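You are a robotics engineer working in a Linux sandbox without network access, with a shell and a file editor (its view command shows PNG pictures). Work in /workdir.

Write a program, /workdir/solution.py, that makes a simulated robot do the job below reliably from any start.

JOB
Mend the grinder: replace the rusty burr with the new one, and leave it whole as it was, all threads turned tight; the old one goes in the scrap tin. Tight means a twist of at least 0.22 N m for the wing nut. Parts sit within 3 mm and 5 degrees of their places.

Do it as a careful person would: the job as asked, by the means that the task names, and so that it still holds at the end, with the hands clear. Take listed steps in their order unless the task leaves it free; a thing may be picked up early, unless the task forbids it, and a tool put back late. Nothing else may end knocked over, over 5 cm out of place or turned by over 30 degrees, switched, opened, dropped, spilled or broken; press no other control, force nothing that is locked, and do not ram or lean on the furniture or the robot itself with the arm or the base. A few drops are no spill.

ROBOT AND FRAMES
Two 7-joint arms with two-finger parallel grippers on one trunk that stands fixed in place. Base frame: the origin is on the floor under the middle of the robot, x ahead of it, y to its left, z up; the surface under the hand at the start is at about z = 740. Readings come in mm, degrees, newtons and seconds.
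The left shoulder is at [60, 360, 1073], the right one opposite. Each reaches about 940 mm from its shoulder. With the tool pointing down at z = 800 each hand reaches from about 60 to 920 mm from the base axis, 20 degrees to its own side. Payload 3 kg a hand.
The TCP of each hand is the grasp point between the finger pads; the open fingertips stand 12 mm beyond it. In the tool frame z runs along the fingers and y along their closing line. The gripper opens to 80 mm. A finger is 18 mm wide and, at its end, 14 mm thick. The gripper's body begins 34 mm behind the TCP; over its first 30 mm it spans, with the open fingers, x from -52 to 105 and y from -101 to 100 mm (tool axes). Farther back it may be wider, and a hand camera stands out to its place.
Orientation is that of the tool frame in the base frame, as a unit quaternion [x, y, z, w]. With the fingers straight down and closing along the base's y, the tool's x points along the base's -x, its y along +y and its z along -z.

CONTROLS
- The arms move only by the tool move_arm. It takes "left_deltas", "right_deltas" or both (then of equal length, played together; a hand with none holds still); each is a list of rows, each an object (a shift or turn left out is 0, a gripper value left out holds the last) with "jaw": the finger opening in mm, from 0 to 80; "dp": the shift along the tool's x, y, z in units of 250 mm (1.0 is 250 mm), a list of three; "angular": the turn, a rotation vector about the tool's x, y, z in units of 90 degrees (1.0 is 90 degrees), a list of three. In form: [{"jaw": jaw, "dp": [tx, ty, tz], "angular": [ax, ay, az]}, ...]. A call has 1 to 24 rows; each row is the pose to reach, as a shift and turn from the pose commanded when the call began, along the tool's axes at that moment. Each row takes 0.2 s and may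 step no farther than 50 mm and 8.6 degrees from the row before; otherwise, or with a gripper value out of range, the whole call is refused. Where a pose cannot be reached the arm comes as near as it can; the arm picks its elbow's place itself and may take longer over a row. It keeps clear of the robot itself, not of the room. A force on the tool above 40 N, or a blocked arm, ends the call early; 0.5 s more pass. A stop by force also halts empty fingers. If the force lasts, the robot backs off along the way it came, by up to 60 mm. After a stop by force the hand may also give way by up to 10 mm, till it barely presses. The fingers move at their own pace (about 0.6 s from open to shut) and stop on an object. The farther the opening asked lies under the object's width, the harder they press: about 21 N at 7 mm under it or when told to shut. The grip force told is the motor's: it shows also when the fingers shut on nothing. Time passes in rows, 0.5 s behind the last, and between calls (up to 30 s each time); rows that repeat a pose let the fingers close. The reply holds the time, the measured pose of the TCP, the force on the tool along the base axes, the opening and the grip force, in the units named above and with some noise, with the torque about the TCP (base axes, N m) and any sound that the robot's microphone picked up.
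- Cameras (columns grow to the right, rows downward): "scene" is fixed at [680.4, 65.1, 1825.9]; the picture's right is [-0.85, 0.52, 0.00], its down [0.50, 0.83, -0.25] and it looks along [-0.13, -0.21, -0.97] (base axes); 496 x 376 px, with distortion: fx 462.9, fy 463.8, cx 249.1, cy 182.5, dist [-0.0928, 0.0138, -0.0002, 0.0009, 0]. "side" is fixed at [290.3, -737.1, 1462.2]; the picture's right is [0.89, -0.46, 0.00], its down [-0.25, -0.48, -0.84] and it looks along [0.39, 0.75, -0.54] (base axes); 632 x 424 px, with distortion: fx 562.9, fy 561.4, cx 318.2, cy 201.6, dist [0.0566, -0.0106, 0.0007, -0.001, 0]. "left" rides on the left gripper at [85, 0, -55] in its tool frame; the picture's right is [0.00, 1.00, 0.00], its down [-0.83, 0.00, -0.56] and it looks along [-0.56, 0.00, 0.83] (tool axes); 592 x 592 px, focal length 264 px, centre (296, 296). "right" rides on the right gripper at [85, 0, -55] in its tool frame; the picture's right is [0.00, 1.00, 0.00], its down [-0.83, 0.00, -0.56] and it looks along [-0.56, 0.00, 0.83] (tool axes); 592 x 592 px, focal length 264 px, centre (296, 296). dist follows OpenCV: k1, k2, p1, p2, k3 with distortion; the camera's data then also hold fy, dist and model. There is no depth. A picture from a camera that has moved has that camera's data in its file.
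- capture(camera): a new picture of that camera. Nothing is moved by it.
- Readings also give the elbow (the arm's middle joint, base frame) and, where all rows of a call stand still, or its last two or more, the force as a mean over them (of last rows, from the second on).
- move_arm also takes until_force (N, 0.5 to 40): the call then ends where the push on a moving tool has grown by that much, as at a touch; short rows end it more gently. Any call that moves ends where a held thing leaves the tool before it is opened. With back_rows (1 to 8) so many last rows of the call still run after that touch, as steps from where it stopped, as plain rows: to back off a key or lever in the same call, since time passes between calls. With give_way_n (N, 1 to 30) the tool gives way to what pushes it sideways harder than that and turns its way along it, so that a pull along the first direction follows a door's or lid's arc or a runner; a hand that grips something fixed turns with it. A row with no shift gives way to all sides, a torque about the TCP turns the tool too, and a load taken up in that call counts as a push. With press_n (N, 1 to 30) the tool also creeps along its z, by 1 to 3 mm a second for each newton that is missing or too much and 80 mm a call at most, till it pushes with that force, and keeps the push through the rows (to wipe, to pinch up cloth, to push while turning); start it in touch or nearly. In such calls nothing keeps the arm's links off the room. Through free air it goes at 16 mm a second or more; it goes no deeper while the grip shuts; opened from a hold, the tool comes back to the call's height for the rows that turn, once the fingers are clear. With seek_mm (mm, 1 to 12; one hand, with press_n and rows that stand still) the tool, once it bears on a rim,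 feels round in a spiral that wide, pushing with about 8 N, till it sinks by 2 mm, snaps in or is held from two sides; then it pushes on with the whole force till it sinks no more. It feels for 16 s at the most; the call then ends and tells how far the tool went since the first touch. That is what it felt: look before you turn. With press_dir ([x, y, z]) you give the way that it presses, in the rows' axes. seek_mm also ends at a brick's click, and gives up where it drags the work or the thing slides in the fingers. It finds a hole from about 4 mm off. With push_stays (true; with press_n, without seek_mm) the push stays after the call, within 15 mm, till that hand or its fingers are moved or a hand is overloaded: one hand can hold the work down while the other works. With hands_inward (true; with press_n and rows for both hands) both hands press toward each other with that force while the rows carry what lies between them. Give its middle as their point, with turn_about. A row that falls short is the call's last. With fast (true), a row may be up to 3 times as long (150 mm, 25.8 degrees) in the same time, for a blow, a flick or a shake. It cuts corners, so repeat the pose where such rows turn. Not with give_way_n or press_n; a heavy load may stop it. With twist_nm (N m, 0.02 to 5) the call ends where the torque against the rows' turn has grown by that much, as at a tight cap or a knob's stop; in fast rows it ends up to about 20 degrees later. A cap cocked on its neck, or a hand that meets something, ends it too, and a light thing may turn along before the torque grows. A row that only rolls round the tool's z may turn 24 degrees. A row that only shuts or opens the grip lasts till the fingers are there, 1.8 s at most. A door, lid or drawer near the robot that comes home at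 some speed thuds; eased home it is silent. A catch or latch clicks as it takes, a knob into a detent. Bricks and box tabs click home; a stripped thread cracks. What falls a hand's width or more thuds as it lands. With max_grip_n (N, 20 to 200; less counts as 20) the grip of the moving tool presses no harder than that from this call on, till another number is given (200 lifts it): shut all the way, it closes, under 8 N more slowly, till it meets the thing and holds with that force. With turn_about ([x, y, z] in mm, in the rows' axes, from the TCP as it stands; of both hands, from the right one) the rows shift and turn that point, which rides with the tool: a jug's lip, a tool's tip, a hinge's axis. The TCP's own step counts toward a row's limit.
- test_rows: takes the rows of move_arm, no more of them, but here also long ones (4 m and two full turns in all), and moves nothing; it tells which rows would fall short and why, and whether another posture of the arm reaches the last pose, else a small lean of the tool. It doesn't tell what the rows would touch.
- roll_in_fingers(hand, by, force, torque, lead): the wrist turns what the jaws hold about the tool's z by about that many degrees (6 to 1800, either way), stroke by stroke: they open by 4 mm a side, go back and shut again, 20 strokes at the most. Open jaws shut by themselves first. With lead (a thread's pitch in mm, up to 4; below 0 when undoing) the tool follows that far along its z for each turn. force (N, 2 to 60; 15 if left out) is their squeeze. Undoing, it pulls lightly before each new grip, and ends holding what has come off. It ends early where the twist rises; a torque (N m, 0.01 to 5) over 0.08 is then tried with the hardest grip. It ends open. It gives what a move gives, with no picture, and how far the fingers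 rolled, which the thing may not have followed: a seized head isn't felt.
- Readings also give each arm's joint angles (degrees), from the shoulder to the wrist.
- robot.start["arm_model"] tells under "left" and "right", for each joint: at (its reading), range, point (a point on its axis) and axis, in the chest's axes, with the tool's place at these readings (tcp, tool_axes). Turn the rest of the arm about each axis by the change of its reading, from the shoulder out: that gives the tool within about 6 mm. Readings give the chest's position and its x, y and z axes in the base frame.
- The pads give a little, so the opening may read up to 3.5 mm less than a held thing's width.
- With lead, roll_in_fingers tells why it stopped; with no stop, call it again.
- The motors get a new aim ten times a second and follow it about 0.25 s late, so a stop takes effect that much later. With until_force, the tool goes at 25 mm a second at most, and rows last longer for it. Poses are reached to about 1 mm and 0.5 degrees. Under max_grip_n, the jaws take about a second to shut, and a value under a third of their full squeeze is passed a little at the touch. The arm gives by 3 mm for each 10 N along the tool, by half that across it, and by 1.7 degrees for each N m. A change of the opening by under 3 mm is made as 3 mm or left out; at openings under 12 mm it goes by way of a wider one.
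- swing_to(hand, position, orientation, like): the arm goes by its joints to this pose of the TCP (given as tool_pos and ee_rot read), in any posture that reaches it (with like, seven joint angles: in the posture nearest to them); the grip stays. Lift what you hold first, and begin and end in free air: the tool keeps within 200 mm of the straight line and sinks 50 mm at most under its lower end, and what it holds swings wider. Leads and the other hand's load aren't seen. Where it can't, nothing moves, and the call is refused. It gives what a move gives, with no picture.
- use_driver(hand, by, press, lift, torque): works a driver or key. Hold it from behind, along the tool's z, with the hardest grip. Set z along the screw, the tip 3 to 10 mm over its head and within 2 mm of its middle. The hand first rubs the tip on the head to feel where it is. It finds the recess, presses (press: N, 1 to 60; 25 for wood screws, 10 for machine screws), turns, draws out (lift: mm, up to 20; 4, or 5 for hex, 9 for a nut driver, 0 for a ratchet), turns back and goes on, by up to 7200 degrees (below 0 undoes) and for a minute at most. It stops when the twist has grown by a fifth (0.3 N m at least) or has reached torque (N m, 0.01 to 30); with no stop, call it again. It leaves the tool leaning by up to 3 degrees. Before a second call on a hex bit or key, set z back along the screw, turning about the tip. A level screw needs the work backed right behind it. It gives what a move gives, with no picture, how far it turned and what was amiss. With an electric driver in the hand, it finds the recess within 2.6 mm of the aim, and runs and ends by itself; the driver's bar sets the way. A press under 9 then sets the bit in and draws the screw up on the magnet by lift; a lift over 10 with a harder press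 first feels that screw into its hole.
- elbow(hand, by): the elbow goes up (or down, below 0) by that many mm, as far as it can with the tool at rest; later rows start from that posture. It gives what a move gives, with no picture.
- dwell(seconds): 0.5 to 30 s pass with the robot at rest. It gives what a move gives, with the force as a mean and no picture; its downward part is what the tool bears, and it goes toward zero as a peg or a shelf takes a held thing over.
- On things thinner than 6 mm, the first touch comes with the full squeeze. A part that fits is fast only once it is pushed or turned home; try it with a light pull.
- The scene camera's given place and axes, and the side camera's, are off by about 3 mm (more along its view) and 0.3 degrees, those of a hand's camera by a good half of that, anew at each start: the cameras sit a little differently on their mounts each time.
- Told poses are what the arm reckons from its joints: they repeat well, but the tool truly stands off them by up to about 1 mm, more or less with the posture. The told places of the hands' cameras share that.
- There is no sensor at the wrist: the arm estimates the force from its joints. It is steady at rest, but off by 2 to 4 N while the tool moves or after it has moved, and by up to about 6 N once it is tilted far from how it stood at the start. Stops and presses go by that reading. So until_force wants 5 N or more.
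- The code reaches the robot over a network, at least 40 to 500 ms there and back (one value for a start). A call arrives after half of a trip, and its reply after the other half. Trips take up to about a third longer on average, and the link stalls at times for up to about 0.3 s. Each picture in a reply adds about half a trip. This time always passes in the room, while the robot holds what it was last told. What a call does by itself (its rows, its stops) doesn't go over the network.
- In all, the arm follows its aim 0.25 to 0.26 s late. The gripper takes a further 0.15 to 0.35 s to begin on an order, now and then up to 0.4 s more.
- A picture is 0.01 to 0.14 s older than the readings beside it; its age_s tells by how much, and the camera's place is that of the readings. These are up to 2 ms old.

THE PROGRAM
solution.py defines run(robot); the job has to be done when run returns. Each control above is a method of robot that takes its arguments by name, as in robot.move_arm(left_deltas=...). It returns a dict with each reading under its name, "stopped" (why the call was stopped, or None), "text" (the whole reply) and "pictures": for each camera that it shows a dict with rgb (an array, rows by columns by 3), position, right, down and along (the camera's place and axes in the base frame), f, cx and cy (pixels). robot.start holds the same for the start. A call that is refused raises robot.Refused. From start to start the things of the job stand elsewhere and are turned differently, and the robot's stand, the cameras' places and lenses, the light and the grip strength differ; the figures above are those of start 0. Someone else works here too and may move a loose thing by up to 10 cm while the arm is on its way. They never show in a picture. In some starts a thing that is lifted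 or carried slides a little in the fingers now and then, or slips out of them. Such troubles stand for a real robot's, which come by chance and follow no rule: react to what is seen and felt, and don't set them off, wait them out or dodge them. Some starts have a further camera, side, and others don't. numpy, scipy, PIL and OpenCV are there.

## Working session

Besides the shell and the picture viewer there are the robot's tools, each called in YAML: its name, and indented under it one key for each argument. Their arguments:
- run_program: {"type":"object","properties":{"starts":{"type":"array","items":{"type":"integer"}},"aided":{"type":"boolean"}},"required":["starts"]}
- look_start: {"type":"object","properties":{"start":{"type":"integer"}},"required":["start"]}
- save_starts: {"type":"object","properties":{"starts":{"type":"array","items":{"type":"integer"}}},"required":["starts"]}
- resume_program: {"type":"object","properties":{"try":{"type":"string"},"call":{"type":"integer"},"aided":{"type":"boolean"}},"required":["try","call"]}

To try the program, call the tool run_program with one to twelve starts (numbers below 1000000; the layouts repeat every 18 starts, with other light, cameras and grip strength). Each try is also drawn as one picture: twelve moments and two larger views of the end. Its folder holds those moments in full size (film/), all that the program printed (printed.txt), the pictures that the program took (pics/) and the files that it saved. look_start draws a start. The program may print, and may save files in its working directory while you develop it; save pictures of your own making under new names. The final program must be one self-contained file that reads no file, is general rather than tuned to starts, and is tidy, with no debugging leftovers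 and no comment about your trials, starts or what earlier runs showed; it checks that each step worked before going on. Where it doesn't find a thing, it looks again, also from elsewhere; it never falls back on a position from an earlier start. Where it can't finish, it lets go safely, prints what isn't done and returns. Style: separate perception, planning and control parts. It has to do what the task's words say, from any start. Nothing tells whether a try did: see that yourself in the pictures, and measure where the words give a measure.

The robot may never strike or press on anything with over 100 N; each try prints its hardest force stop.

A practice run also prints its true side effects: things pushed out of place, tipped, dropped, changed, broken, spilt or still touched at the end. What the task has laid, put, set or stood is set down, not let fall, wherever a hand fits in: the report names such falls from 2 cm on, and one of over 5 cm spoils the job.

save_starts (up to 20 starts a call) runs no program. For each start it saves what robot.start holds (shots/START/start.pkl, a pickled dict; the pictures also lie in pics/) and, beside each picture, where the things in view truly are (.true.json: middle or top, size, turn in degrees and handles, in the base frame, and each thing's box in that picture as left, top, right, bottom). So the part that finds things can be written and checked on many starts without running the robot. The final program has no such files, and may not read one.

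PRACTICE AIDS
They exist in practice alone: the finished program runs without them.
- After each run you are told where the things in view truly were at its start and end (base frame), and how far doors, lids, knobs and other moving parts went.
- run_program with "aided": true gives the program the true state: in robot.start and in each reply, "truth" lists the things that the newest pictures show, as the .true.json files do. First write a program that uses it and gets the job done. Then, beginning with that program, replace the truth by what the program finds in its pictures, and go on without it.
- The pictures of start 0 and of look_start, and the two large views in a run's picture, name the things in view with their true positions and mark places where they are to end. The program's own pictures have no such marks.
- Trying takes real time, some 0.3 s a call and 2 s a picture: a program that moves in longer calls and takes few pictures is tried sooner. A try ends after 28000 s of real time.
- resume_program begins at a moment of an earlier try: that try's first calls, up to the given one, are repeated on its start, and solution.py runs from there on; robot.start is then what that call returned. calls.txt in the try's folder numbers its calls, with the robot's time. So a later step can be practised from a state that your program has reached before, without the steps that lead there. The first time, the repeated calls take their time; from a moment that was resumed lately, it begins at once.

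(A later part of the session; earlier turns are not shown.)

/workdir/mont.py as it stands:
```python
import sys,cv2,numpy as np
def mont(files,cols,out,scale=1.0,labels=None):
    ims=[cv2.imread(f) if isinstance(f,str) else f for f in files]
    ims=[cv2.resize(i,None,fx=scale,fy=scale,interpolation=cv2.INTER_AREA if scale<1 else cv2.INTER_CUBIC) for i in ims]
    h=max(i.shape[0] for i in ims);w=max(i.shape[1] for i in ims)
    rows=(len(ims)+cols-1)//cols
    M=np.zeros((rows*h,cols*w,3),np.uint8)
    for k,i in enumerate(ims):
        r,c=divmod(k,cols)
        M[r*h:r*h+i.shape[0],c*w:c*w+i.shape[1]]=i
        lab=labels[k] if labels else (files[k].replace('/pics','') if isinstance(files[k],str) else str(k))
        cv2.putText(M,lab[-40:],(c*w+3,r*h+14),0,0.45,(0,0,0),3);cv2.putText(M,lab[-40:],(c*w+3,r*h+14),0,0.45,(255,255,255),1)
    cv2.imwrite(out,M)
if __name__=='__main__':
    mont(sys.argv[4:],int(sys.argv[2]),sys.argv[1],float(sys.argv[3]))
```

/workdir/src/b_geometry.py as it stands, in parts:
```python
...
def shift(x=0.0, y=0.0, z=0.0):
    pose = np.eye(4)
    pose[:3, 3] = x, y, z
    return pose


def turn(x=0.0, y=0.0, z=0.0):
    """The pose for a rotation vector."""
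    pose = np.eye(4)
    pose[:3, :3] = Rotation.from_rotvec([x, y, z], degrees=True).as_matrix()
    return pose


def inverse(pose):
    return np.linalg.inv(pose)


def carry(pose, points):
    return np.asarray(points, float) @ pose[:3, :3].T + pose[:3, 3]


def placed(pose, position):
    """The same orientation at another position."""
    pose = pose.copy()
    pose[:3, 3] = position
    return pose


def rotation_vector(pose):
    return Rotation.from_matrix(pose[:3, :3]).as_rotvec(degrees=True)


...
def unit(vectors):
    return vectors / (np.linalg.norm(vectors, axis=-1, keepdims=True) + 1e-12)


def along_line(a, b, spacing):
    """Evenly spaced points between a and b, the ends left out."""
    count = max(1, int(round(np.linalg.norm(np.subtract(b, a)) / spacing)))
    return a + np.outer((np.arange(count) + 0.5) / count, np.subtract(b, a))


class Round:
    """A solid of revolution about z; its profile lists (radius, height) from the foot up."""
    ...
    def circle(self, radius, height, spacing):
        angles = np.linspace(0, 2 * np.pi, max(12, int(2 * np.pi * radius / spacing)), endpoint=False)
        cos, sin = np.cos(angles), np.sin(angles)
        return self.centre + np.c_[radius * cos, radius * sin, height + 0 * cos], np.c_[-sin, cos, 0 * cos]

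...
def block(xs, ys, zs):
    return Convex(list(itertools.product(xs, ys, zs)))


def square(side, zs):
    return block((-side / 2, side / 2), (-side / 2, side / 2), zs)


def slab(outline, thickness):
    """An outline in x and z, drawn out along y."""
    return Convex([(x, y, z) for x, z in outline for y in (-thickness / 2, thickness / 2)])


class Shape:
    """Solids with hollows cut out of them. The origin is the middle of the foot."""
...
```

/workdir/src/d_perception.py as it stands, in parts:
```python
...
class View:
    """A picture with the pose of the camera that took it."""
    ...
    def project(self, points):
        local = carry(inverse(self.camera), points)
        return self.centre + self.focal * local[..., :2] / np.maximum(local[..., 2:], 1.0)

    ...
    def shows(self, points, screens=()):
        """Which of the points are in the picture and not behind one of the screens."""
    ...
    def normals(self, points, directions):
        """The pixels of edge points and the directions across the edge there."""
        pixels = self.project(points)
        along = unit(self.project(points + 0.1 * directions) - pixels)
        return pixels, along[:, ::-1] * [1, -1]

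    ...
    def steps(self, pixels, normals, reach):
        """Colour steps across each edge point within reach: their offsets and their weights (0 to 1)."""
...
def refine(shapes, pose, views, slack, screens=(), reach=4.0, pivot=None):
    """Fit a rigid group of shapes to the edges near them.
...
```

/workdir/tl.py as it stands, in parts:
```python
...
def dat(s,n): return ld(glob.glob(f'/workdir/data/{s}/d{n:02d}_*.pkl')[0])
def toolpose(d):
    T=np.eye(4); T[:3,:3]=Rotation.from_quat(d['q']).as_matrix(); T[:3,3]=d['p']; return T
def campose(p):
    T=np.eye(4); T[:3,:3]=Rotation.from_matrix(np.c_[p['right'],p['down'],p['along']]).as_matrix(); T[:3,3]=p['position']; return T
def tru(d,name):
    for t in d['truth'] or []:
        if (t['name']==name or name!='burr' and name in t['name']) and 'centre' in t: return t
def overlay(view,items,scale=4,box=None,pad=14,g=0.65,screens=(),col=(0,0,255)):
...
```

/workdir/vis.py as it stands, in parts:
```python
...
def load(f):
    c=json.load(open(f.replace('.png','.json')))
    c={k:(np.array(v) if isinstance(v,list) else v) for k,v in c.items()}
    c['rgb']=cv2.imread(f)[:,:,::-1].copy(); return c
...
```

View /workdir/v/a.png

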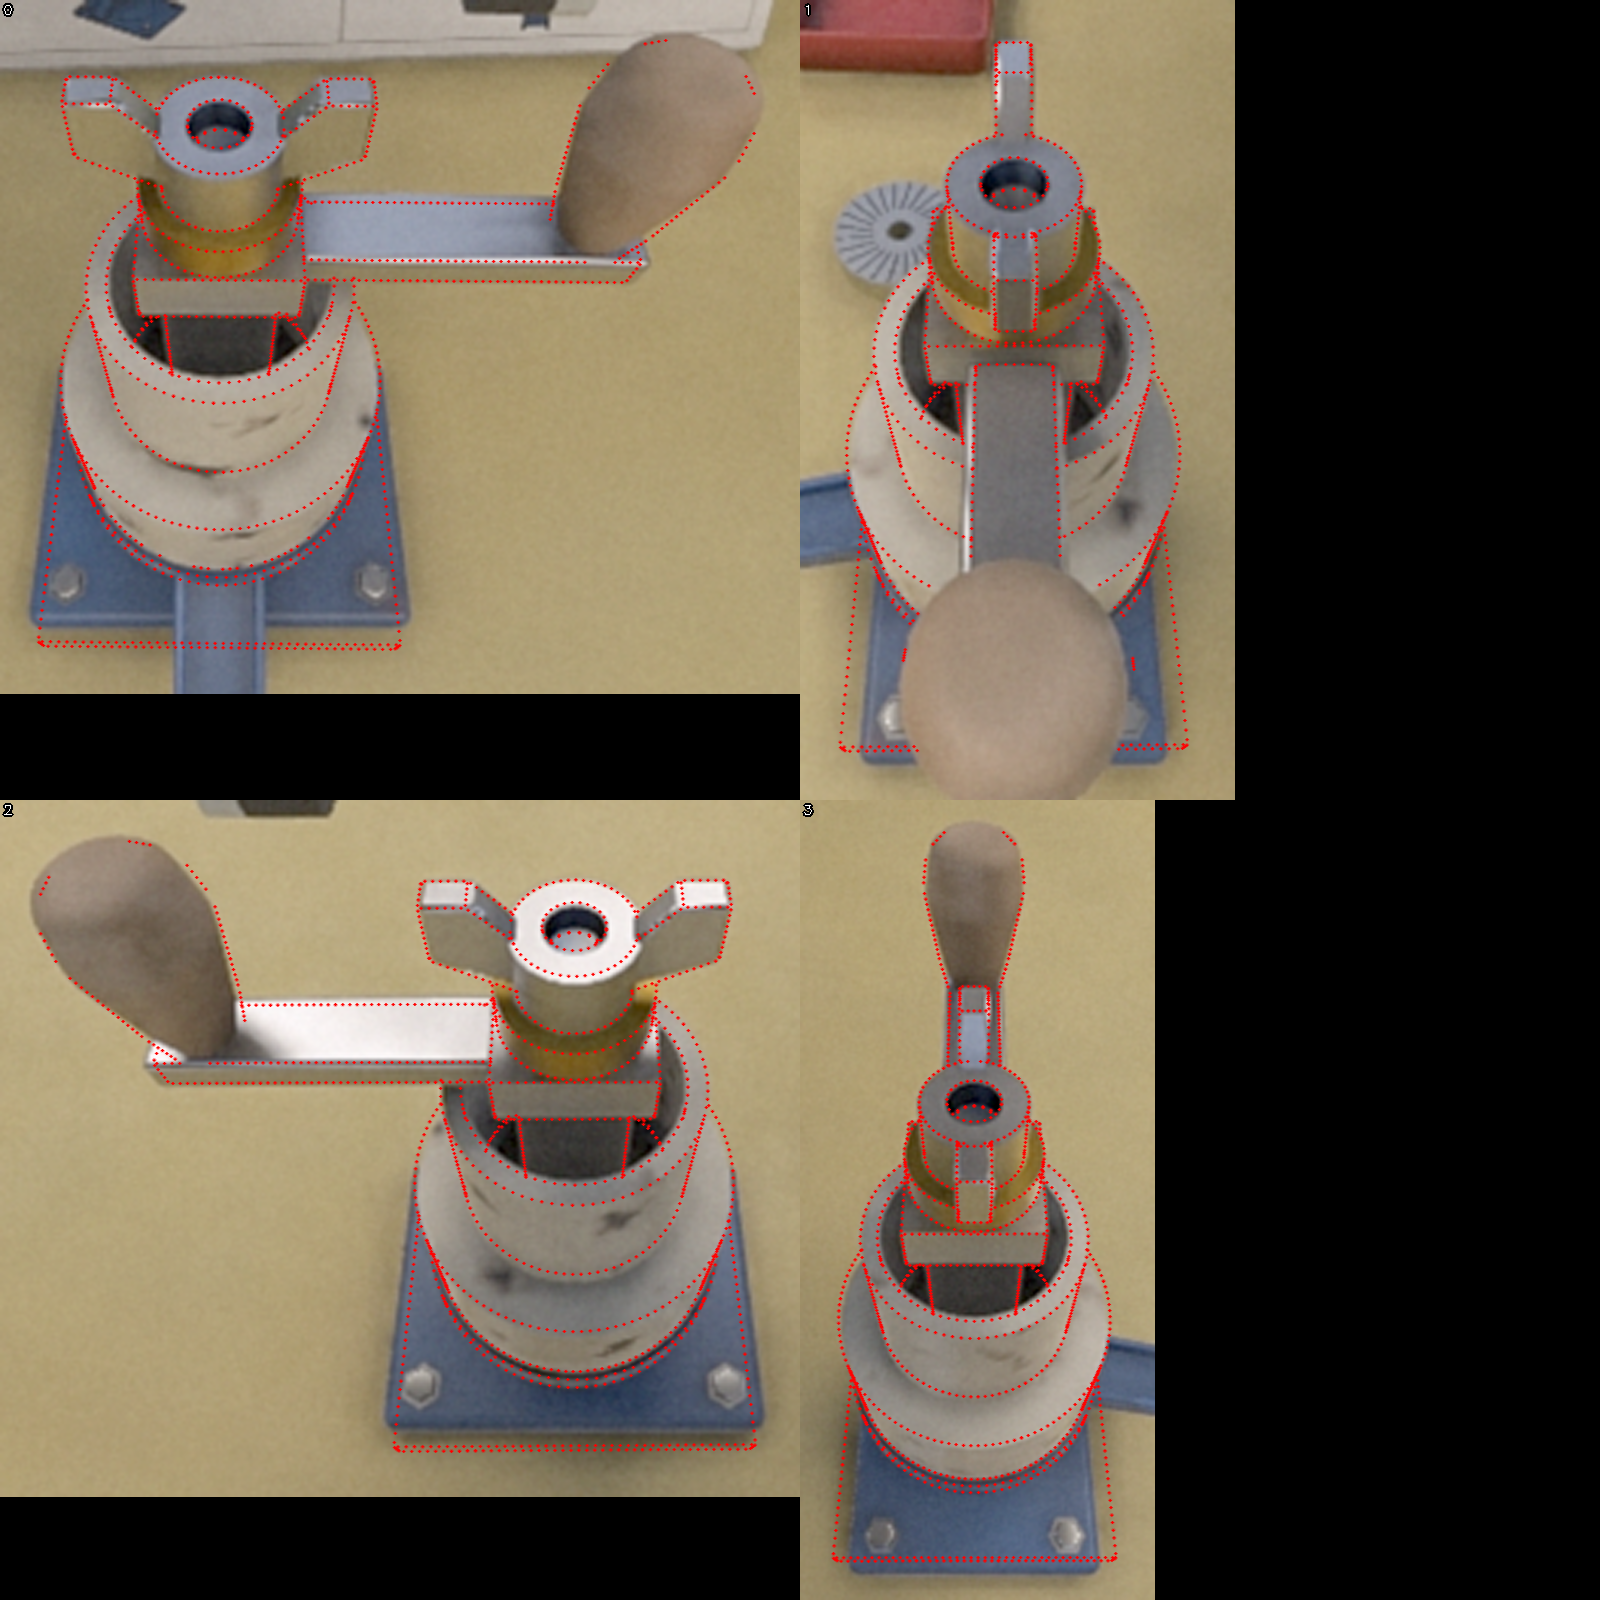

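```bash
cd /workdir; cat > t.py <<'E'
from tl import *
c,s_=0.8262,0.5635
N=np.eye(4);N[:3,:3]=Rotation.from_matrix(np.c_[[0,1,0],[-c,0,-s_],[-s_,0,c]]).as_matrix();N[:3,3]=85,0,-55
print(rotation_vector(N))
for s in (0,1,2):
    print('start',s)
    for n in list(range(4,36)):
        d=dat(s,n); T=toolpose(d); C=campose(d['pic']); E=C@inverse(T@N)
        print(n,d['tag'].ljust(13),'base',C[:3,3]-(T@N)[:3,3],'tool',(inverse(T)@C)[:3,3]-N[:3,3],'rot',rotation_vector(E),d['pic']['age_s'])
    if s==1: break
for s in range(18):
    st=pickle.load(open(f'shots/{s}/start.pkl','rb'))
    print(s,[ (inverse(toolpose(dict(p=st[h+'_tool_pos'],q=st[h+'_ee_rot'])))@campose(st['pictures'][h]))[:3,3]-N[:3,3] for h in ('left','right')], st['pictures']['right']['f'],st['pictures']['right']['rgb'].shape,st['left_tool_pos'],st['right_tool_pos'])
E
python3 t.py
```

```text
[-26.86 -26.86  87.06]
start 0
4 fingers       base [-0.13 -0.35 -0.07] tool [ 0.1  -0.35  0.11] rot [ 0.04  0.01 -0.1 ] 0.088
5 fingers       base [-0.17 -0.49 -0.05] tool [ 0.14 -0.49  0.11] rot [ 0.11  0.1  -0.07] 0.099
6 whole         base [-0.02 -0.22 -0.24] tool [ 0.02 -0.22  0.24] rot [ 0.13 -0.03 -0.05] 0.107
7 whole         base [ 0.19 -0.71 -0.37] tool [-0.19 -0.71  0.37] rot [ 0.05  0.05 -0.04] 0.086
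8 whole         base [ 0.  -0.5  0.2] tool [ 0.5  0.  -0.2] rot [ 0.02 -0.01 -0.09] 0.106
9 whole         base [ 0.39 -0.79 -0.03] tool [0.39 0.79 0.03] rot [ 0.11 -0.07 -0.13] 0.082
10 whole         base [ 0.04 -0.29 -0.28] tool [-0.29  0.04  0.28] rot [ 0.08 -0.09 -0.15] 0.089
11 held_nut      base [-0.31 -0.61 -0.87] tool [ 0.32 -0.61  0.87] rot [0.09 0.02 0.08] 0.096
12 table_nut     base [-0.71 -0.42  0.73] tool [ 0.71 -0.42 -0.73] rot [ 0.03 -0.01 -0.08] 0.107
13 on_bush       base [ 0.2  -0.62  0.3 ] tool [-0.2  -0.62 -0.3 ] rot [ 0.07  0.09 -0.07] 0.102
14 held_bush     base [-0.11 -0.21 -0.27] tool [ 0.11 -0.21  0.27] rot [-0.02  0.03 -0.07] 0.1
15 table_bush    base [-0.09 -0.55  0.17] tool [ 0.09 -0.55 -0.17] rot [ 0.06  0.07 -0.02] 0.109
16 on_crank      base [-0.12 -0.6   0.2 ] tool [-0.6  -0.12 -0.2 ] rot [ 0.14 -0.   -0.12] 0.089
17 held_crank    base [-0.09 -0.52 -0.12] tool [-0.52 -0.09  0.12] rot [ 0.13 -0.07 -0.13] 0.087
18 table_crank   base [-0.12 -0.5   0.  ] tool [-0.5  -0.13 -0.  ] rot [ 0.18 -0.09 -0.07] 0.091
19 on_bell       base [-0.19 -0.36  0.32] tool [ 0.03  0.19 -0.48] rot [-0.11  0.01 -0.03] 0.104
20 held_bell     base [-0.12 -0.67  0.03] tool [ 0.45  0.12 -0.5 ] rot [ 0.05  0.01 -0.08] 0.098
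21 table_bell    base [ 0.13 -0.53 -0.25] tool [ 0.56 -0.13 -0.2 ] rot [ 0.08 -0.03  0.1 ] 0.094
22 on_runner     base [-0.41 -0.58 -0.27] tool [ 0.41 -0.58  0.27] rot [0.1  0.05 0.01] 0.101
23 held_runner   base [-0.21 -0.47 -0.27] tool [ 0.21 -0.47  0.27] rot [ 0.04  0.07 -0.02] 0.109
24 table_runner  base [-0.73 -0.93  0.59] tool [ 0.73 -0.93 -0.59] rot [ 0.05 -0.06  0.02] 0.099
25 on_rusty      base [-0.12 -0.46  0.16] tool [ 0.12 -0.46 -0.16] rot [ 0.07  0.03 -0.08] 0.08
26 on_rusty      base [-0.17 -0.44 -0.12] tool [ 0.35  0.17 -0.3 ] rot [-0.03  0.03 -0.07] 0.088
27 held_rusty    base [ 0.17 -0.97  0.2 ] tool [ 0.37 -0.17 -0.91] rot [-0.03  0.04  0.06] 0.083
28 tin           base [-0.3  -0.41  0.  ] tool [ 0.43  0.01 -0.27] rot [-0.01 -0.01 -0.01] 0.077
29 far_burr      base [-0.05 -0.34 -0.22] tool [-0.3  -0.17  0.22] rot [0.13 0.09 0.05] 0.083
30 held_burr     base [ 0.07 -0.55 -0.32] tool [-0.54 -0.13  0.32] rot [ 0.13  0.11 -0.1 ] 0.077
31 stand         base [-0.15 -0.74 -0.22] tool [-0.64 -0.4   0.22] rot [0.13 0.06 0.04] 0.107
32 stand         base [ 0.51 -0.77 -0.03] tool [ 0.45 -0.51 -0.62] rot [-0.11 -0.03 -0.13] 0.101
33 over_burr     base [-0.25 -0.34 -0.02] tool [ 0.21  0.25 -0.27] rot [-0.05 -0.09 -0.09] 0.084
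34 over2_burr    base [ 0.38 -0.54  0.08] tool [ 0.24 -0.38 -0.49] rot [-0.06  0.02  0.  ] 0.106
35 on_burr       base [-0.02 -0.64  0.18] tool [ 0.21  0.02 -0.63] rot [-0.04  0.03 -0.01] 0.107
start 1
4 fingers       base [-0.69  0.    0.31] tool [ 0.75  0.   -0.05] rot [-0.03  0.04 -0.03] 0.046
5 fingers       base [-0.99 -0.34  0.01] tool [ 0.93 -0.34  0.33] rot [ 0.06  0.06 -0.04] 0.021
6 whole         base [-1.33 -0.69 -0.91] tool [ 1.33 -0.69  0.92] rot [ 0.12 -0.05 -0.03] 0.041
7 whole         base [-1.01 -0.59 -0.07] tool [ 1.01 -0.59  0.07] rot [ 0.14  0.11 -0.05] 0.042
8 whole         base [-1.1  -0.26 -0.04] tool [0.26 1.1  0.04] rot [-0.04  0.01 -0.14] 0.035
9 whole         base [-1.01 -0.57 -0.23] tool [-1.01  0.57  0.23] rot [ 0.09 -0.1  -0.24] 0.032
10 whole         base [-0.7  -0.44 -0.44] tool [-0.45 -0.7   0.44] rot [ 0.18  0.04 -0.1 ] 0.043
11 held_nut      base [-0.71 -0.25 -0.17] tool [ 0.72 -0.24  0.17] rot [ 0.1   0.12 -0.16] 0.038
12 table_nut     base [-0.71 -0.37 -0.27] tool [ 0.71 -0.37  0.27] rot [ 0.1   0.11 -0.02] 0.04
13 on_bush       base [-0.71 -0.57 -0.17] tool [ 0.71 -0.57  0.17] rot [ 0.1   0.11 -0.01] 0.038
14 held_bush     base [-0.81 -0.57 -0.27] tool [ 0.81 -0.57  0.27] rot [0.09 0.1  0.01] 0.043
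15 table_bush    base [-0.91 -0.77 -0.57] tool [ 0.91 -0.77  0.57] rot [ 0.11  0.11 -0.02] 0.034
16 on_crank      base [-1.05  0.05 -0.76] tool [ 0.05 -1.05  0.75] rot [0.19 0.09 0.03] 0.047
17 held_crank    base [-0.65 -0.15 -0.06] tool [-0.15 -0.65  0.05] rot [0.27 0.08 0.04] 0.03
18 table_crank   base [ 0.3 -1.   0.8] tool [-1.   0.3 -0.8] rot [ 0.09  0.01 -0.02] 0.023
19 on_bell       base [-0.71 -1.19 -0.3 ] tool [ 1.04  0.72 -0.64] rot [-0.32  0.1  -0.07] 0.047
20 held_bell     base [-0.85 -0.54 -0.79] tool [0.94 0.85 0.18] rot [ 0.04 -0.07 -0.05] 0.048
21 table_bell    base [-0.21  0.36 -0.19] tool [-0.12  0.21  0.39] rot [0.06 0.06 0.13] 0.046
22 on_runner     base [-0.89 -0.57 -0.53] tool [ 0.89 -0.57  0.53] rot [ 0.08  0.14 -0.02] 0.023
23 held_runner   base [-0.79 -0.07 -0.03] tool [ 0.79 -0.07  0.03] rot [0.11 0.13 0.02] 0.039
24 table_runner  base [-0.99 -0.37  0.37] tool [ 0.99 -0.37 -0.37] rot [ 0.11  0.2  -0.01] 0.051
25 on_rusty      base [-0.7 -0.7 -0.2] tool [ 0.7 -0.7  0.2] rot [ 0.08  0.09 -0.09] 0.04
26 on_rusty      base [-1.15 -0.39 -0.58] tool [ 0.69  1.15 -0.  ] rot [-0.03  0.   -0.15] 0.027
27 held_rusty    base [-0.93 -0.12 -0.12] tool [ 0.16  0.93 -0.03] rot [-0.01  0.08 -0.05] 0.051
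28 tin           base [-0.47 -0.25 -0.13] tool [ 0.47  0.25 -0.14] rot [0.14 0.04 0.03] 0.018
29 far_burr      base [-0.91 -0.32 -0.72] tool [1.1  0.44 0.19] rot [ 0.04  0.11 -0.01] 0.05
30 held_burr     base [-0.7  -0.46  0.37] tool [ 0.51  0.24 -0.73] rot [-0.02  0.03 -0.1 ] 0.035
31 stand         base [-0.75 -0.49 -0.34] tool [ 0.91  0.22 -0.15] rot [-0.04  0.03 -0.04] 0.049
32 stand         base [-0.89 -0.19 -0.58] tool [-0.66  0.47  0.71] rot [ 0.04 -0.18 -0.13] 0.034
33 over_burr     base [-0.88 -0.53 -0.06] tool [-0.79  0.65  0.12] rot [ 0.08 -0.06 -0.12] 0.036
34 over2_burr    base [-0.98 -0.53 -0.16] tool [-0.85  0.69  0.24] rot [ 0.08 -0.06 -0.13] 0.031
35 on_burr       base [-0.99 -0.03  0.37] tool [-1.05  0.07 -0.09] rot [ 0.12  0.   -0.04] 0.031
0 [array([-1.1, -1.2,  1.1]), array([-0.11, -0.53,  0.03])] 263.6 (592, 592, 3) [663.8, 152.9, 1184.1] [573.8, -362.4, 1206.7]
1 [array([ 0.7 , -1.73,  1.5 ]), array([ 0.61, -0.3 ,  0.27])] 263.6 (592, 592, 3) [581.4, 80.7, 1193.9] [470.6, -318.8, 1197.0]
2 [array([-1.4 , -0.93,  1.1 ]), array([ 0.2 , -0.83,  0.2 ])] 263.6 (592, 592, 3) [635.9, 208.9, 1113.8] [606.6, -320.1, 1181.9]
3 [array([-1.2,  0.6,  1.3]), array([-0.3, -0.4,  0. ])] 263.6 (592, 592, 3) [588.3, 222.9, 1155.3] [559.5, -285.4, 1145.2]
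4 [array([ 0.4, -2.2,  1.5]), array([ 0.6, -0.4,  0.2])] 263.6 (592, 592, 3) [632.4, 195.6, 1148.2] [528.4, -337.3, 1129.1]
5 [array([0.7 , 1.23, 1.  ]), array([0.01, 0.4 , 0.17])] 263.6 (592, 592, 3) [533.6, 184.0, 1157.7] [576.4, -297.2, 1203.1]
6 [array([1.4, 1.7, 1. ]), array([-0.1,  0.9,  0.2])] 263.6 (592, 592, 3) [534.7, 139.5, 1159.2] [546.5, -361.0, 1163.7]
7 [array([ 1.81, -0.5 ,  1.17]), array([0.4, 0.5, 0.1])] 263.6 (592, 592, 3) [520.0, 105.5, 1165.1] [541.6, -286.4, 1212.4]
8 [array([-1.5,  1.2,  1.3]), array([-0.49, -0.09,  0.27])] 263.6 (592, 592, 3) [573.7, 231.5, 1190.2] [531.4, -233.8, 1192.0]
9 [array([ 0.7, -1.8,  1.3]), array([0.7 , 0.27, 0.3 ])] 263.6 (592, 592, 3) [551.9, 233.4, 1215.1] [642.2, -271.1, 1141.6]
10 [array([0.5, 1.1, 0.9]), array([-0.4,  0.6, -0.2])] 263.6 (592, 592, 3) [536.1, 122.4, 1186.3] [533.2, -348.0, 1173.3]
11 [array([ 1.4, -0.5,  1.2]), array([0.7 , 0.13, 0.3 ])] 263.6 (592, 592, 3) [607.6, 136.2, 1193.9] [547.8, -272.1, 1124.9]
12 [array([1.  , 1.77, 1.37]), array([-0.2 ,  0.67,  0.3 ])] 263.6 (592, 592, 3) [521.4, 153.1, 1120.2] [513.7, -282.7, 1154.0]
13 [array([-0.5, -2. ,  1.4]), array([ 0.5, -0.6,  0.2])] 263.6 (592, 592, 3) [646.0, 183.4, 1214.4] [496.8, -196.9, 1171.2]
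14 [array([1.2, 0.7, 0.8]), array([ 0. ,  0.6, -0.2])] 263.6 (592, 592, 3) [535.9, 159.2, 1113.0] [458.9, -325.3, 1193.5]
15 [array([-1.5 ,  0.76,  1.6 ]), array([-0.69, -0.13,  0.37])] 263.6 (592, 592, 3) [502.1, 210.7, 1177.5] [622.2, -167.7, 1172.7]
16 [array([-1.1,  1.2,  1.1]), array([-0.6 ,  0.12, -0.  ])] 263.6 (592, 592, 3) [553.2, 22.9, 1176.1] [407.3, -395.2, 1150.2]
17 [array([-1.3,  0.9,  1.2]), array([-0.5, -0.2,  0.2])] 263.6 (592, 592, 3) [333.6, 36.8, 1145.3] [516.7, -434.9, 1124.7]
```

```bash
cd /workdir; cat > src/c_shapes.py <<'E'
WING = [(8, 1), (23, 10), (23, 22), (16, 22), (8, 13)]
NUT = Shape([Round((10.5, 0), (10.5, 14)), slab(WING, 5.5), slab([(-x, z) for x, z in WING], 5.5)],
            [Round((5, 0), (5, 14))], period=180, grain=3)
BUSH = Shape([Round((14, 0), (14, 8))], [Round((6, 0), (6, 8))], grain=3)
CRANK = Shape([square(29, (0, 13)), block((14.5, 78), (-7.5, 7.5), (0, 7)),
               Round((7, 7), (8.5, 16), (11, 28), (12, 35), (11.7, 39), (10.5, 43), (8, 46.5), (4, 48.5), (1, 49), at=(68, 0), smooth=True)],
              [square(18.5, (0, 13))], period=360, grain=4)
BELL = Shape([Round((39, 0), (39, 40), (27, 42), (27, 82))], [Round((35, 0), (35, 36), (23, 38), (23, 82))])
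RUNNER = Shape([Round((26, 0), (26, 12), (12, 12), (12, 75)), square(17, (75, 88))],
               [square(11, (0, 88))], period=90, grain=4)
BURR = Shape([Round((27, 0), (27, 13))], [Round((6, 0), (6, 13))], grain=4)
BASE = Shape([block((-58, 58), (-43, 43), (0, 10)), Round((41, 50), (41, 60), (34, 60), (34, 64))], period=360)
SPINDLE = Shape([Round((5, 64), (5, 181), (4, 182))], grain=3)
TIN = Shape([block((-60, 60), (-50, 50), (0, 25))], [block((-56, 56), (-46, 46), (4, 25))], period=180)
PAD = Shape([block((-9, 9), (0.7, 9.5), (-5.6, 12))])
E
cat >> tl.py <<'E'
c_,s_=0.8262,0.5635
NOM=np.eye(4);NOM[:3,:3]=Rotation.from_matrix(np.c_[[0,1,0],[-c_,0,-s_],[-s_,0,c_]]).as_matrix();NOM[:3,3]=85,0,-55
_off={}
def toolat(s,d):
    if s not in _off:
        ds=[dat(s,n) for n in range(4,19)]
        E=[(campose(x['pic']),toolpose(x)@NOM) for x in ds]
        _off[s]=np.median([a[:3,3]-b[:3,3] for a,b in E],0),np.median([rotation_vector(a@inverse(b)) for a,b in E],0)
    C=campose(d['pic']); C=placed(turn(*-_off[s][1])@C,C[:3,3]-_off[s][0])
    return C@inverse(NOM)
def pads(T,gap): return [(PAD,T@turn(z=a)@shift(y=gap/2)) for a in (0,180)]
def mkview(s,n,mount=NOM):
    d=dat(s,n);p=d['pic'];T=toolat(s,d)
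    v=View(p['rgb'],T@mount,p['f'],np.array([p['cx'],p['cy']])-0.5); v.tool=T; v.d=d; return v
def piece_shifts(shape,obs,reach=2.0):
    """obs: (view,pose,screens). Per edge piece: how it should move."""
    for si,solid in enumerate(shape.solids+shape.hollows):
        if isinstance(solid,Round):
            pieces=[(f'rim r{r} z{z}',*solid.circle(r,z,0.7),'rim') for r,z in zip(solid.radii,solid.heights)] if not solid.smooth else []
        else: pieces=[(f'{a} {b}',*[(along_line(a,b,0.7)),np.tile(unit(b-a),(len(along_line(a,b,0.7)),1))],'line') for a,b in solid.creases]
        for name,P,D,kind in pieces:
            if kind=='rim': B=[unit((P-solid.centre)*[1,1,0]),np.tile([0,0,1.],(len(P),1))]
            else: B=[np.tile(e,(len(P),1)) for e in np.eye(3)]
            A=[];y=[];W=[]
            for v,po,scr in obs:
                ok=v.shows(carry(po,P),[(shape,po),*scr])
                if ok.sum()<2: continue
                px,nn=v.normals(carry(po,P[ok]),D[ok]@po[:3,:3].T)
                o,w=v.steps(px,nn,reach); l=w*np.exp(-0.5*(o/1.5)**2); k=l.argmax(1); i=np.arange(len(k))
                A.append(np.transpose([((v.project(carry(po,P[ok]+0.1*b[ok]))-px)*nn).sum(1)*10 for b in B])); y.append(o[i,k]); W.append(w[i,k])
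            if not A: continue
            A=np.vstack(A);y=np.concatenate(y);W0=np.concatenate(W);W=W0
            for it in range(5):
                H=A.T@(A*W[:,None])+np.eye(A.shape[1])*0.02*W.sum(); x=np.linalg.solve(H,A.T@(W*y)); r=y-A@x; W=W0/(1+(r/0.5)**2)
            print(f'  {si} {name:55s} n={len(y):4d} w={W0.mean():.2f} move',x,'rms %.2f'%np.sqrt((W*r*r).sum()/W.sum()))
E
cat > t.py <<'E'
from tl import *
from scipy.optimize import least_squares
items=[(BASE,np.eye(4)),(SPINDLE,np.eye(4)),(RUNNER,shift(z=77)),(BELL,shift(z=60)),(CRANK,shift(z=152)),(BUSH,shift(z=165)),(NUT,shift(z=173))]
obs=[];M={}
for s in (0,1,2):
    g=tru(dat(s,7),'nut')['centre']; G=shift(g[0],g[1],740)@turn(z=-90)
    mount=NOM
    for it in range(2):
        vs=[mkview(s,n,mount) for n in (6,7,8,9,10)]
        Ps=[refine(items,G,[v],[3,3,3,1,1,1],pivot=G[:3,3]+[0,0,180])[0] for v in vs]
        K=np.array([[0,0,180],[0,0,100],[60,0,170],[0,30,170]])
        def res(x):
            out=[]
            for v,P in zip(vs,Ps):
                C=v.tool@shift(*x[:3])@turn(*x[3:6])@mount
                out.append((carry(C@inverse(v.camera)@P,K)-carry(shift(x[6],x[7],0)@G,K)).ravel())
            return np.r_[np.concatenate(out),x[3:6]*0.5]
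        r=least_squares(res,np.zeros(8)); x=r.x; mount=shift(*x[:3])@turn(*x[3:6])@mount
        print(s,'mount',mount[:3,3],rotation_vector(mount@inverse(NOM)),'G off',x[6:],'rms',np.sqrt(np.mean(r.fun**2)))
    M[s]=mount
    for n in (6,7,8,9,10):
        v=mkview(s,n,mount); P,q=refine(items,G,[v],[1,1,1,.2,.2,.2],pivot=G[:3,3]+[0,0,180]); obs.append((v,P)); print('  ',carry(P,[0,0,180])-carry(G,[0,0,180]),rotation_vector(P@inverse(G)),round(q,2))
pickle.dump(M,open('mounts.pkl','wb'))
for name,(sh,lo) in zip('base spindle runner bell crank bush nut'.split(),items):
    print(name); piece_shifts(sh,[(v,P@lo,[(a,P@b) for a,b in items if a is not sh]) for v,P in obs])
print('pad'); 
piece_shifts(PAD,[(v,po,[]) for s in (0,1,2) for n in (4,5,12,15,18,24) for v in [mkview(s,n,M[s])] for _,po in pads(v.tool,v.d['gap'])[:1]],4)
ims=[overlay(v,pads(v.tool,v.d['gap'])[:1],400) for s in (0,1,2) for n in (4,5,12,15) for v in [mkview(s,n,M[s])]]
mont(ims,4,'v/a.png')
E
python3 t.py
```

```text
0 mount [ 85.93  -1.2  -54.11] [-0.02 -0.26  0.05] G off [0.62 0.2 ] rms 0.345004993140381
0 mount [ 85.97  -1.18 -54.09] [-0.02 -0.27  0.06] G off [0.61 0.2 ] rms 0.33886257952621807
   [0.82 0.44 0.44] [ 0.09 -0.15  0.07] 0.61
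   [ 0.37 -0.19 -0.08] [ 0.03 -0.08  0.03] 0.55
   [ 0.64  0.43 -0.2 ] [-0.23 -0.04 -0.04] 0.57
   [ 0.73  0.03 -0.19] [-0.03 -0.16  0.1 ] 0.54
   [0.52 0.3  0.17] [ 0.3  -0.07  0.02] 0.55
1 mount [ 84.74  -0.6  -55.34] [-0.14 -0.23 -0.04] G off [-0.32  0.25] rms 0.39033045732146826
1 mount [ 84.82  -0.6  -55.32] [-0.13 -0.27 -0.05] G off [-0.31  0.25] rms 0.35277851251495307
   [-0.22  0.25  0.59] [ 0.14  0.01 -0.01] 0.58
   [-0.44  0.16  0.35] [ 0.12 -0.07 -0.01] 0.55
   [-0.12  0.34 -0.38] [-0.25  0.16  0.04] 0.57
   [-0.28  0.37 -0.21] [-0.16  0.01  0.07] 0.52
   [-0.2   0.14 -0.31] [ 0.19 -0.04 -0.  ] 0.54
2 mount [ 84.    -0.6  -53.84] [-0.12 -0.24  0.08] G off [-0.28  0.7 ] rms 0.3444855372345288
2 mount [ 84.05  -0.6  -53.81] [-0.13 -0.26  0.09] G off [-0.28  0.7 ] rms 0.3356441578577367
   [-0.17  0.62  0.42] [ 0.13 -0.12 -0.03] 0.63
   [-0.42  0.62  0.26] [ 0.07 -0.12 -0.06] 0.6
   [-0.21  0.81 -0.22] [-0.14  0.08 -0.01] 0.62
   [-0.3   0.66 -0.13] [-0.14 -0.06  0.11] 0.59
   [-0.33  0.65 -0.45] [ 0.31 -0.13  0.1 ] 0.6
base
  0 [-58. -43.   0.] [-58.  43.   0.]                       n= 369 w=0.98 move [-0.07 -0.   -0.  ] rms 0.12
  0 [-58.  43.   0.] [58. 43.  0.]                          n= 498 w=0.93 move [-0.    0.26 -0.06] rms 0.23
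  0 [-58. -43.   0.] [ 58. -43.   0.]                       n= 996 w=0.78 move [-0.   -0.76 -0.12] rms 0.19
  0 [ 58. -43.   0.] [58. 43.  0.]                          n= 162 w=0.93 move [ 0.34 -0.   -0.04] rms 0.23
  0 [ 58. -43.   0.] [ 58. -43.  10.]                       n= 128 w=0.98 move [-0.28 -0.42 -0.  ] rms 0.23
  0 [-58. -43.   0.] [-58. -43.  10.]                       n= 128 w=0.98 move [ 0.83 -0.97  0.  ] rms 0.26
  0 [-58. -43.  10.] [ 58. -43.  10.]                       n=1439 w=0.81 move [-0.   -0.38  1.52] rms 0.42
  0 [58. 43.  0.] [58. 43. 10.]                             n=  94 w=0.98 move [-0.06  0.04 -0.  ] rms 0.27
  0 [ 58. -43.  10.] [58. 43. 10.]                          n=1255 w=0.98 move [ 0.88  0.   -0.11] rms 0.22
  0 [-58.  43.   0.] [-58.  43.  10.]                       n=  90 w=0.98 move [0.53 0.43 0.  ] rms 0.23
  0 [-58. -43.  10.] [-58.  43.  10.]                       n=1424 w=0.98 move [-1.02 -0.    0.07] rms 0.19
  0 [-58.  43.  10.] [58. 43. 10.]                          n= 971 w=0.90 move [-0.    1.47 -0.85] rms 0.30
  1 rim r41.0 z50.0                                         n=1764 w=0.80 move [-0.46  0.36] rms 0.37
  1 rim r41.0 z60.0                                         n=2249 w=0.89 move [-0.42  0.05] rms 0.52
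spindle
  0 rim r5.0 z181.0                                         n= 235 w=0.94 move [-0.63  0.82] rms 0.24
  0 rim r4.0 z182.0                                         n= 251 w=0.92 move [0.04 0.29] rms 0.25
runner
  0 rim r26.0 z12.0                                         n= 440 w=0.63 move [0.22 0.65] rms 0.73
  0 rim r12.0 z12.0                                         n=  22 w=0.81 move [-0.43  0.16] rms 0.58
bell
  0 rim r39.0 z0.0                                          n=1571 w=0.99 move [-0.2  0.3] rms 0.20
  0 rim r39.0 z40.0                                         n=3312 w=0.89 move [-0.13 -2.35] rms 0.33
  0 rim r27.0 z42.0                                         n=1470 w=0.76 move [ 0.19 -0.95] rms 0.46
  0 rim r27.0 z82.0                                         n=2455 w=0.82 move [-0.01  0.29] rms 0.24
  1 rim r23.0 z38.0                                         n= 506 w=0.69 move [-0.05  0.73] rms 0.67
  1 rim r23.0 z82.0                                         n=1957 w=0.97 move [-0.76  0.39] rms 0.20
crank
  0 [-14.5 -14.5   0. ] [-14.5  14.5   0. ]                 n= 125 w=0.98 move [0.21 0.   0.3 ] rms 0.14
  0 [-14.5  14.5   0. ] [14.5 14.5  0. ]                    n= 125 w=0.97 move [ 0.   -0.17  0.29] rms 0.17
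  0 [-14.5 -14.5   0. ] [ 14.5 -14.5   0. ]                 n= 248 w=0.98 move [-0.    0.15  0.24] rms 0.16
  0 [ 14.5 -14.5   0. ] [14.5 14.5  0. ]                    n=  64 w=0.89 move [ 0.06 -0.    0.63] rms 0.12
  0 [ 14.5 -14.5   0. ] [ 14.5 -14.5  13. ]                 n= 179 w=0.97 move [ 0.05 -0.13 -0.  ] rms 0.14
  0 [-14.5 -14.5   0. ] [-14.5 -14.5  13. ]                 n= 177 w=0.98 move [-0.05 -0.12  0.  ] rms 0.12
  0 [-14.5 -14.5  13. ] [ 14.5 -14.5  13. ]                 n= 433 w=0.94 move [ 0.   -0.05 -0.05] rms 0.23
  0 [14.5 14.5  0. ] [14.5 14.5 13. ]                       n= 122 w=0.96 move [0.11 0.12 0.  ] rms 0.15
  0 [ 14.5 -14.5  13. ] [14.5 14.5 13. ]                    n= 363 w=0.85 move [ 0.27 -0.   -0.34] rms 0.40
  0 [-14.5  14.5   0. ] [-14.5  14.5  13. ]                 n= 120 w=0.97 move [-0.07  0.09 -0.  ] rms 0.14
  0 [-14.5 -14.5  13. ] [-14.5  14.5  13. ]                 n= 360 w=0.90 move [0.09 0.   0.11] rms 0.26
  0 [-14.5  14.5  13. ] [14.5 14.5 13. ]                    n= 310 w=0.90 move [-0.    0.07 -0.17] rms 0.28
  1 [14.5  7.5  0. ] [78.   7.5  0. ]                       n= 267 w=0.97 move [-0.   -0.15  0.1 ] rms 0.23
  1 [14.5 -7.5  0. ] [78.  -7.5  0. ]                       n= 537 w=0.86 move [0.   0.01 0.02] rms 0.22
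  1 [78.  -7.5  0. ] [78.   7.5  0. ]                       n=  63 w=0.83 move [0.15 0.   0.24] rms 0.74
  1 [78.  -7.5  0. ] [78.  -7.5  7. ]                       n=  90 w=0.91 move [-0.28  0.3  -0.  ] rms 0.27
  1 [14.5 -7.5  0. ] [14.5 -7.5  7. ]                       n=  13 w=0.86 move [-0.04  0.01  0.  ] rms 0.14
  1 [14.5 -7.5  7. ] [78.  -7.5  7. ]                       n=1049 w=0.98 move [-0.   -0.   -0.06] rms 0.31
  1 [78.   7.5  0. ] [78.   7.5  7. ]                       n=  60 w=0.95 move [-0.24 -0.42 -0.  ] rms 0.27
  1 [78.  -7.5  7. ] [78.   7.5  7. ]                       n= 129 w=0.88 move [ 0.22  0.   -1.43] rms 0.35
  1 [14.5  7.5  0. ] [14.5  7.5  7. ]                       n=  15 w=0.84 move [ 0.03 -0.21  0.  ] rms 0.18
  1 [14.5 -7.5  7. ] [14.5  7.5  7. ]                       n=  63 w=0.87 move [ 0.35 -0.   -0.29] rms 0.21
  1 [14.5  7.5  7. ] [78.   7.5  7. ]                       n= 988 w=0.96 move [-0.    0.26  0.01] rms 0.37
bush
  0 rim r14.0 z0.0                                          n= 927 w=0.91 move [-0.07 -0.12] rms 0.31
  0 rim r14.0 z8.0                                          n=1054 w=0.87 move [-0.03  0.07] rms 0.26
nut
  0 rim r10.5 z0.0                                          n= 648 w=0.88 move [0.06 0.19] rms 0.20
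  0 rim r10.5 z14.0                                         n=1172 w=0.96 move [ 0.05 -0.13] rms 0.20
  1 [ 8.   -2.75  1.  ] [23.   -2.75 10.  ]                 n= 157 w=0.85 move [ 0.01  0.23 -0.01] rms 0.44
  1 [23.   -2.75 10.  ] [23.    2.75 10.  ]                 n=  24 w=0.86 move [ 0.14 -0.   -0.22] rms 0.24
  1 [8.   2.75 1.  ] [23.    2.75 10.  ]                    n=  90 w=0.96 move [-0.18 -0.17  0.3 ] rms 0.56
  1 [23.   -2.75 10.  ] [23.   -2.75 22.  ]                 n= 185 w=0.95 move [-0.26 -0.24  0.  ] rms 0.29
  1 [23.   -2.75 22.  ] [16.   -2.75 22.  ]                 n= 150 w=0.96 move [ 0.   -0.09 -0.46] rms 0.45
  1 [16.   -2.75 22.  ] [ 8.   -2.75 13.  ]                 n= 225 w=0.93 move [ 0.14 -0.16 -0.13] rms 0.38
  1 [16.   -2.75 22.  ] [16.    2.75 22.  ]                 n= 120 w=0.66 move [-1.06  0.   -0.02] rms 0.32
  1 [16.    2.75 22.  ] [ 8.    2.75 13.  ]                 n= 225 w=0.93 move [ 0.08  0.11 -0.07] rms 0.30
  1 [23.    2.75 10.  ] [23.    2.75 22.  ]                 n= 122 w=0.96 move [-0.35  0.26  0.  ] rms 0.28
  1 [23.    2.75 22.  ] [16.    2.75 22.  ]                 n= 150 w=0.95 move [ 0.   -0.17 -0.14] rms 0.40
  1 [23.   -2.75 22.  ] [23.    2.75 22.  ]                 n= 120 w=0.95 move [-0.26  0.   -0.19] rms 0.29
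  2 [-8.   -2.75  1.  ] [-23.    -2.75  10.  ]              n= 156 w=0.81 move [ 0.4  -0.34  0.66] rms 0.45
  2 [-23.    -2.75  10.  ] [-23.     2.75  10.  ]           n=  24 w=0.91 move [-0.35  0.   -0.22] rms 0.25
  2 [-8.    2.75  1.  ] [-23.     2.75  10.  ]              n=  87 w=0.96 move [0.31 0.27 0.52] rms 0.47
  2 [-23.    -2.75  10.  ] [-23.    -2.75  22.  ]           n= 172 w=0.85 move [ 0.18 -0.26 -0.  ] rms 0.29
  2 [-23.    -2.75  22.  ] [-16.    -2.75  22.  ]           n= 150 w=0.97 move [-0.    0.05 -0.46] rms 0.39
  2 [-16.    -2.75  22.  ] [-8.   -2.75 13.  ]              n= 225 w=0.94 move [-0.02 -0.04 -0.02] rms 0.34
  2 [-16.    -2.75  22.  ] [-16.     2.75  22.  ]           n= 120 w=0.74 move [ 0.96  0.   -0.07] rms 0.32
  2 [-16.     2.75  22.  ] [-8.    2.75 13.  ]              n= 225 w=0.84 move [-0.15  0.04 -0.14] rms 0.48
  2 [-23.     2.75  10.  ] [-23.     2.75  22.  ]           n= 135 w=0.97 move [0.13 0.24 0.  ] rms 0.24
  2 [-23.     2.75  22.  ] [-16.     2.75  22.  ]           n= 150 w=0.96 move [ 0.   -0.13 -0.28] rms 0.39
  2 [-23.    -2.75  22.  ] [-23.     2.75  22.  ]           n= 120 w=0.95 move [ 0.12  0.   -0.18] rms 0.37
  3 rim r5.0 z14.0                                          n= 660 w=0.99 move [ 0.14 -0.13] rms 0.20
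pad
  0 [-9.   0.7 -5.6] [-9.   9.5 -5.6]                       n= 234 w=0.95 move [-0.22  0.    0.2 ] rms 0.64
  0 [-9.   9.5 -5.6] [ 9.   9.5 -5.6]                       n= 468 w=0.55 move [ 0.   -1.06 -0.51] rms 0.63
  0 [-9.   0.7 -5.6] [ 9.   0.7 -5.6]                       n= 468 w=0.54 move [-0.   -1.12 -0.94] rms 0.70
  0 [ 9.   0.7 -5.6] [ 9.   9.5 -5.6]                       n= 234 w=0.58 move [-0.15 -0.    0.15] rms 0.48
  0 [ 9.   0.7 -5.6] [ 9.   0.7 12. ]                       n= 450 w=0.38 move [-0.29 -0.62  0.  ] rms 0.84
  0 [-9.   0.7 -5.6] [-9.   0.7 12. ]                       n= 450 w=0.96 move [ 0.01 -0.58  0.  ] rms 0.47
  0 [-9.   0.7 12. ] [ 9.   0.7 12. ]                       n= 468 w=0.83 move [ 0.   -0.65 -0.56] rms 0.56
  0 [ 9.   9.5 -5.6] [ 9.   9.5 12. ]                       n= 450 w=0.90 move [ 0.03 -0.33  0.  ] rms 0.18
  0 [ 9.   0.7 12. ] [ 9.   9.5 12. ]                       n= 234 w=0.10 move [0.06 0.   0.05] rms 0.58
```

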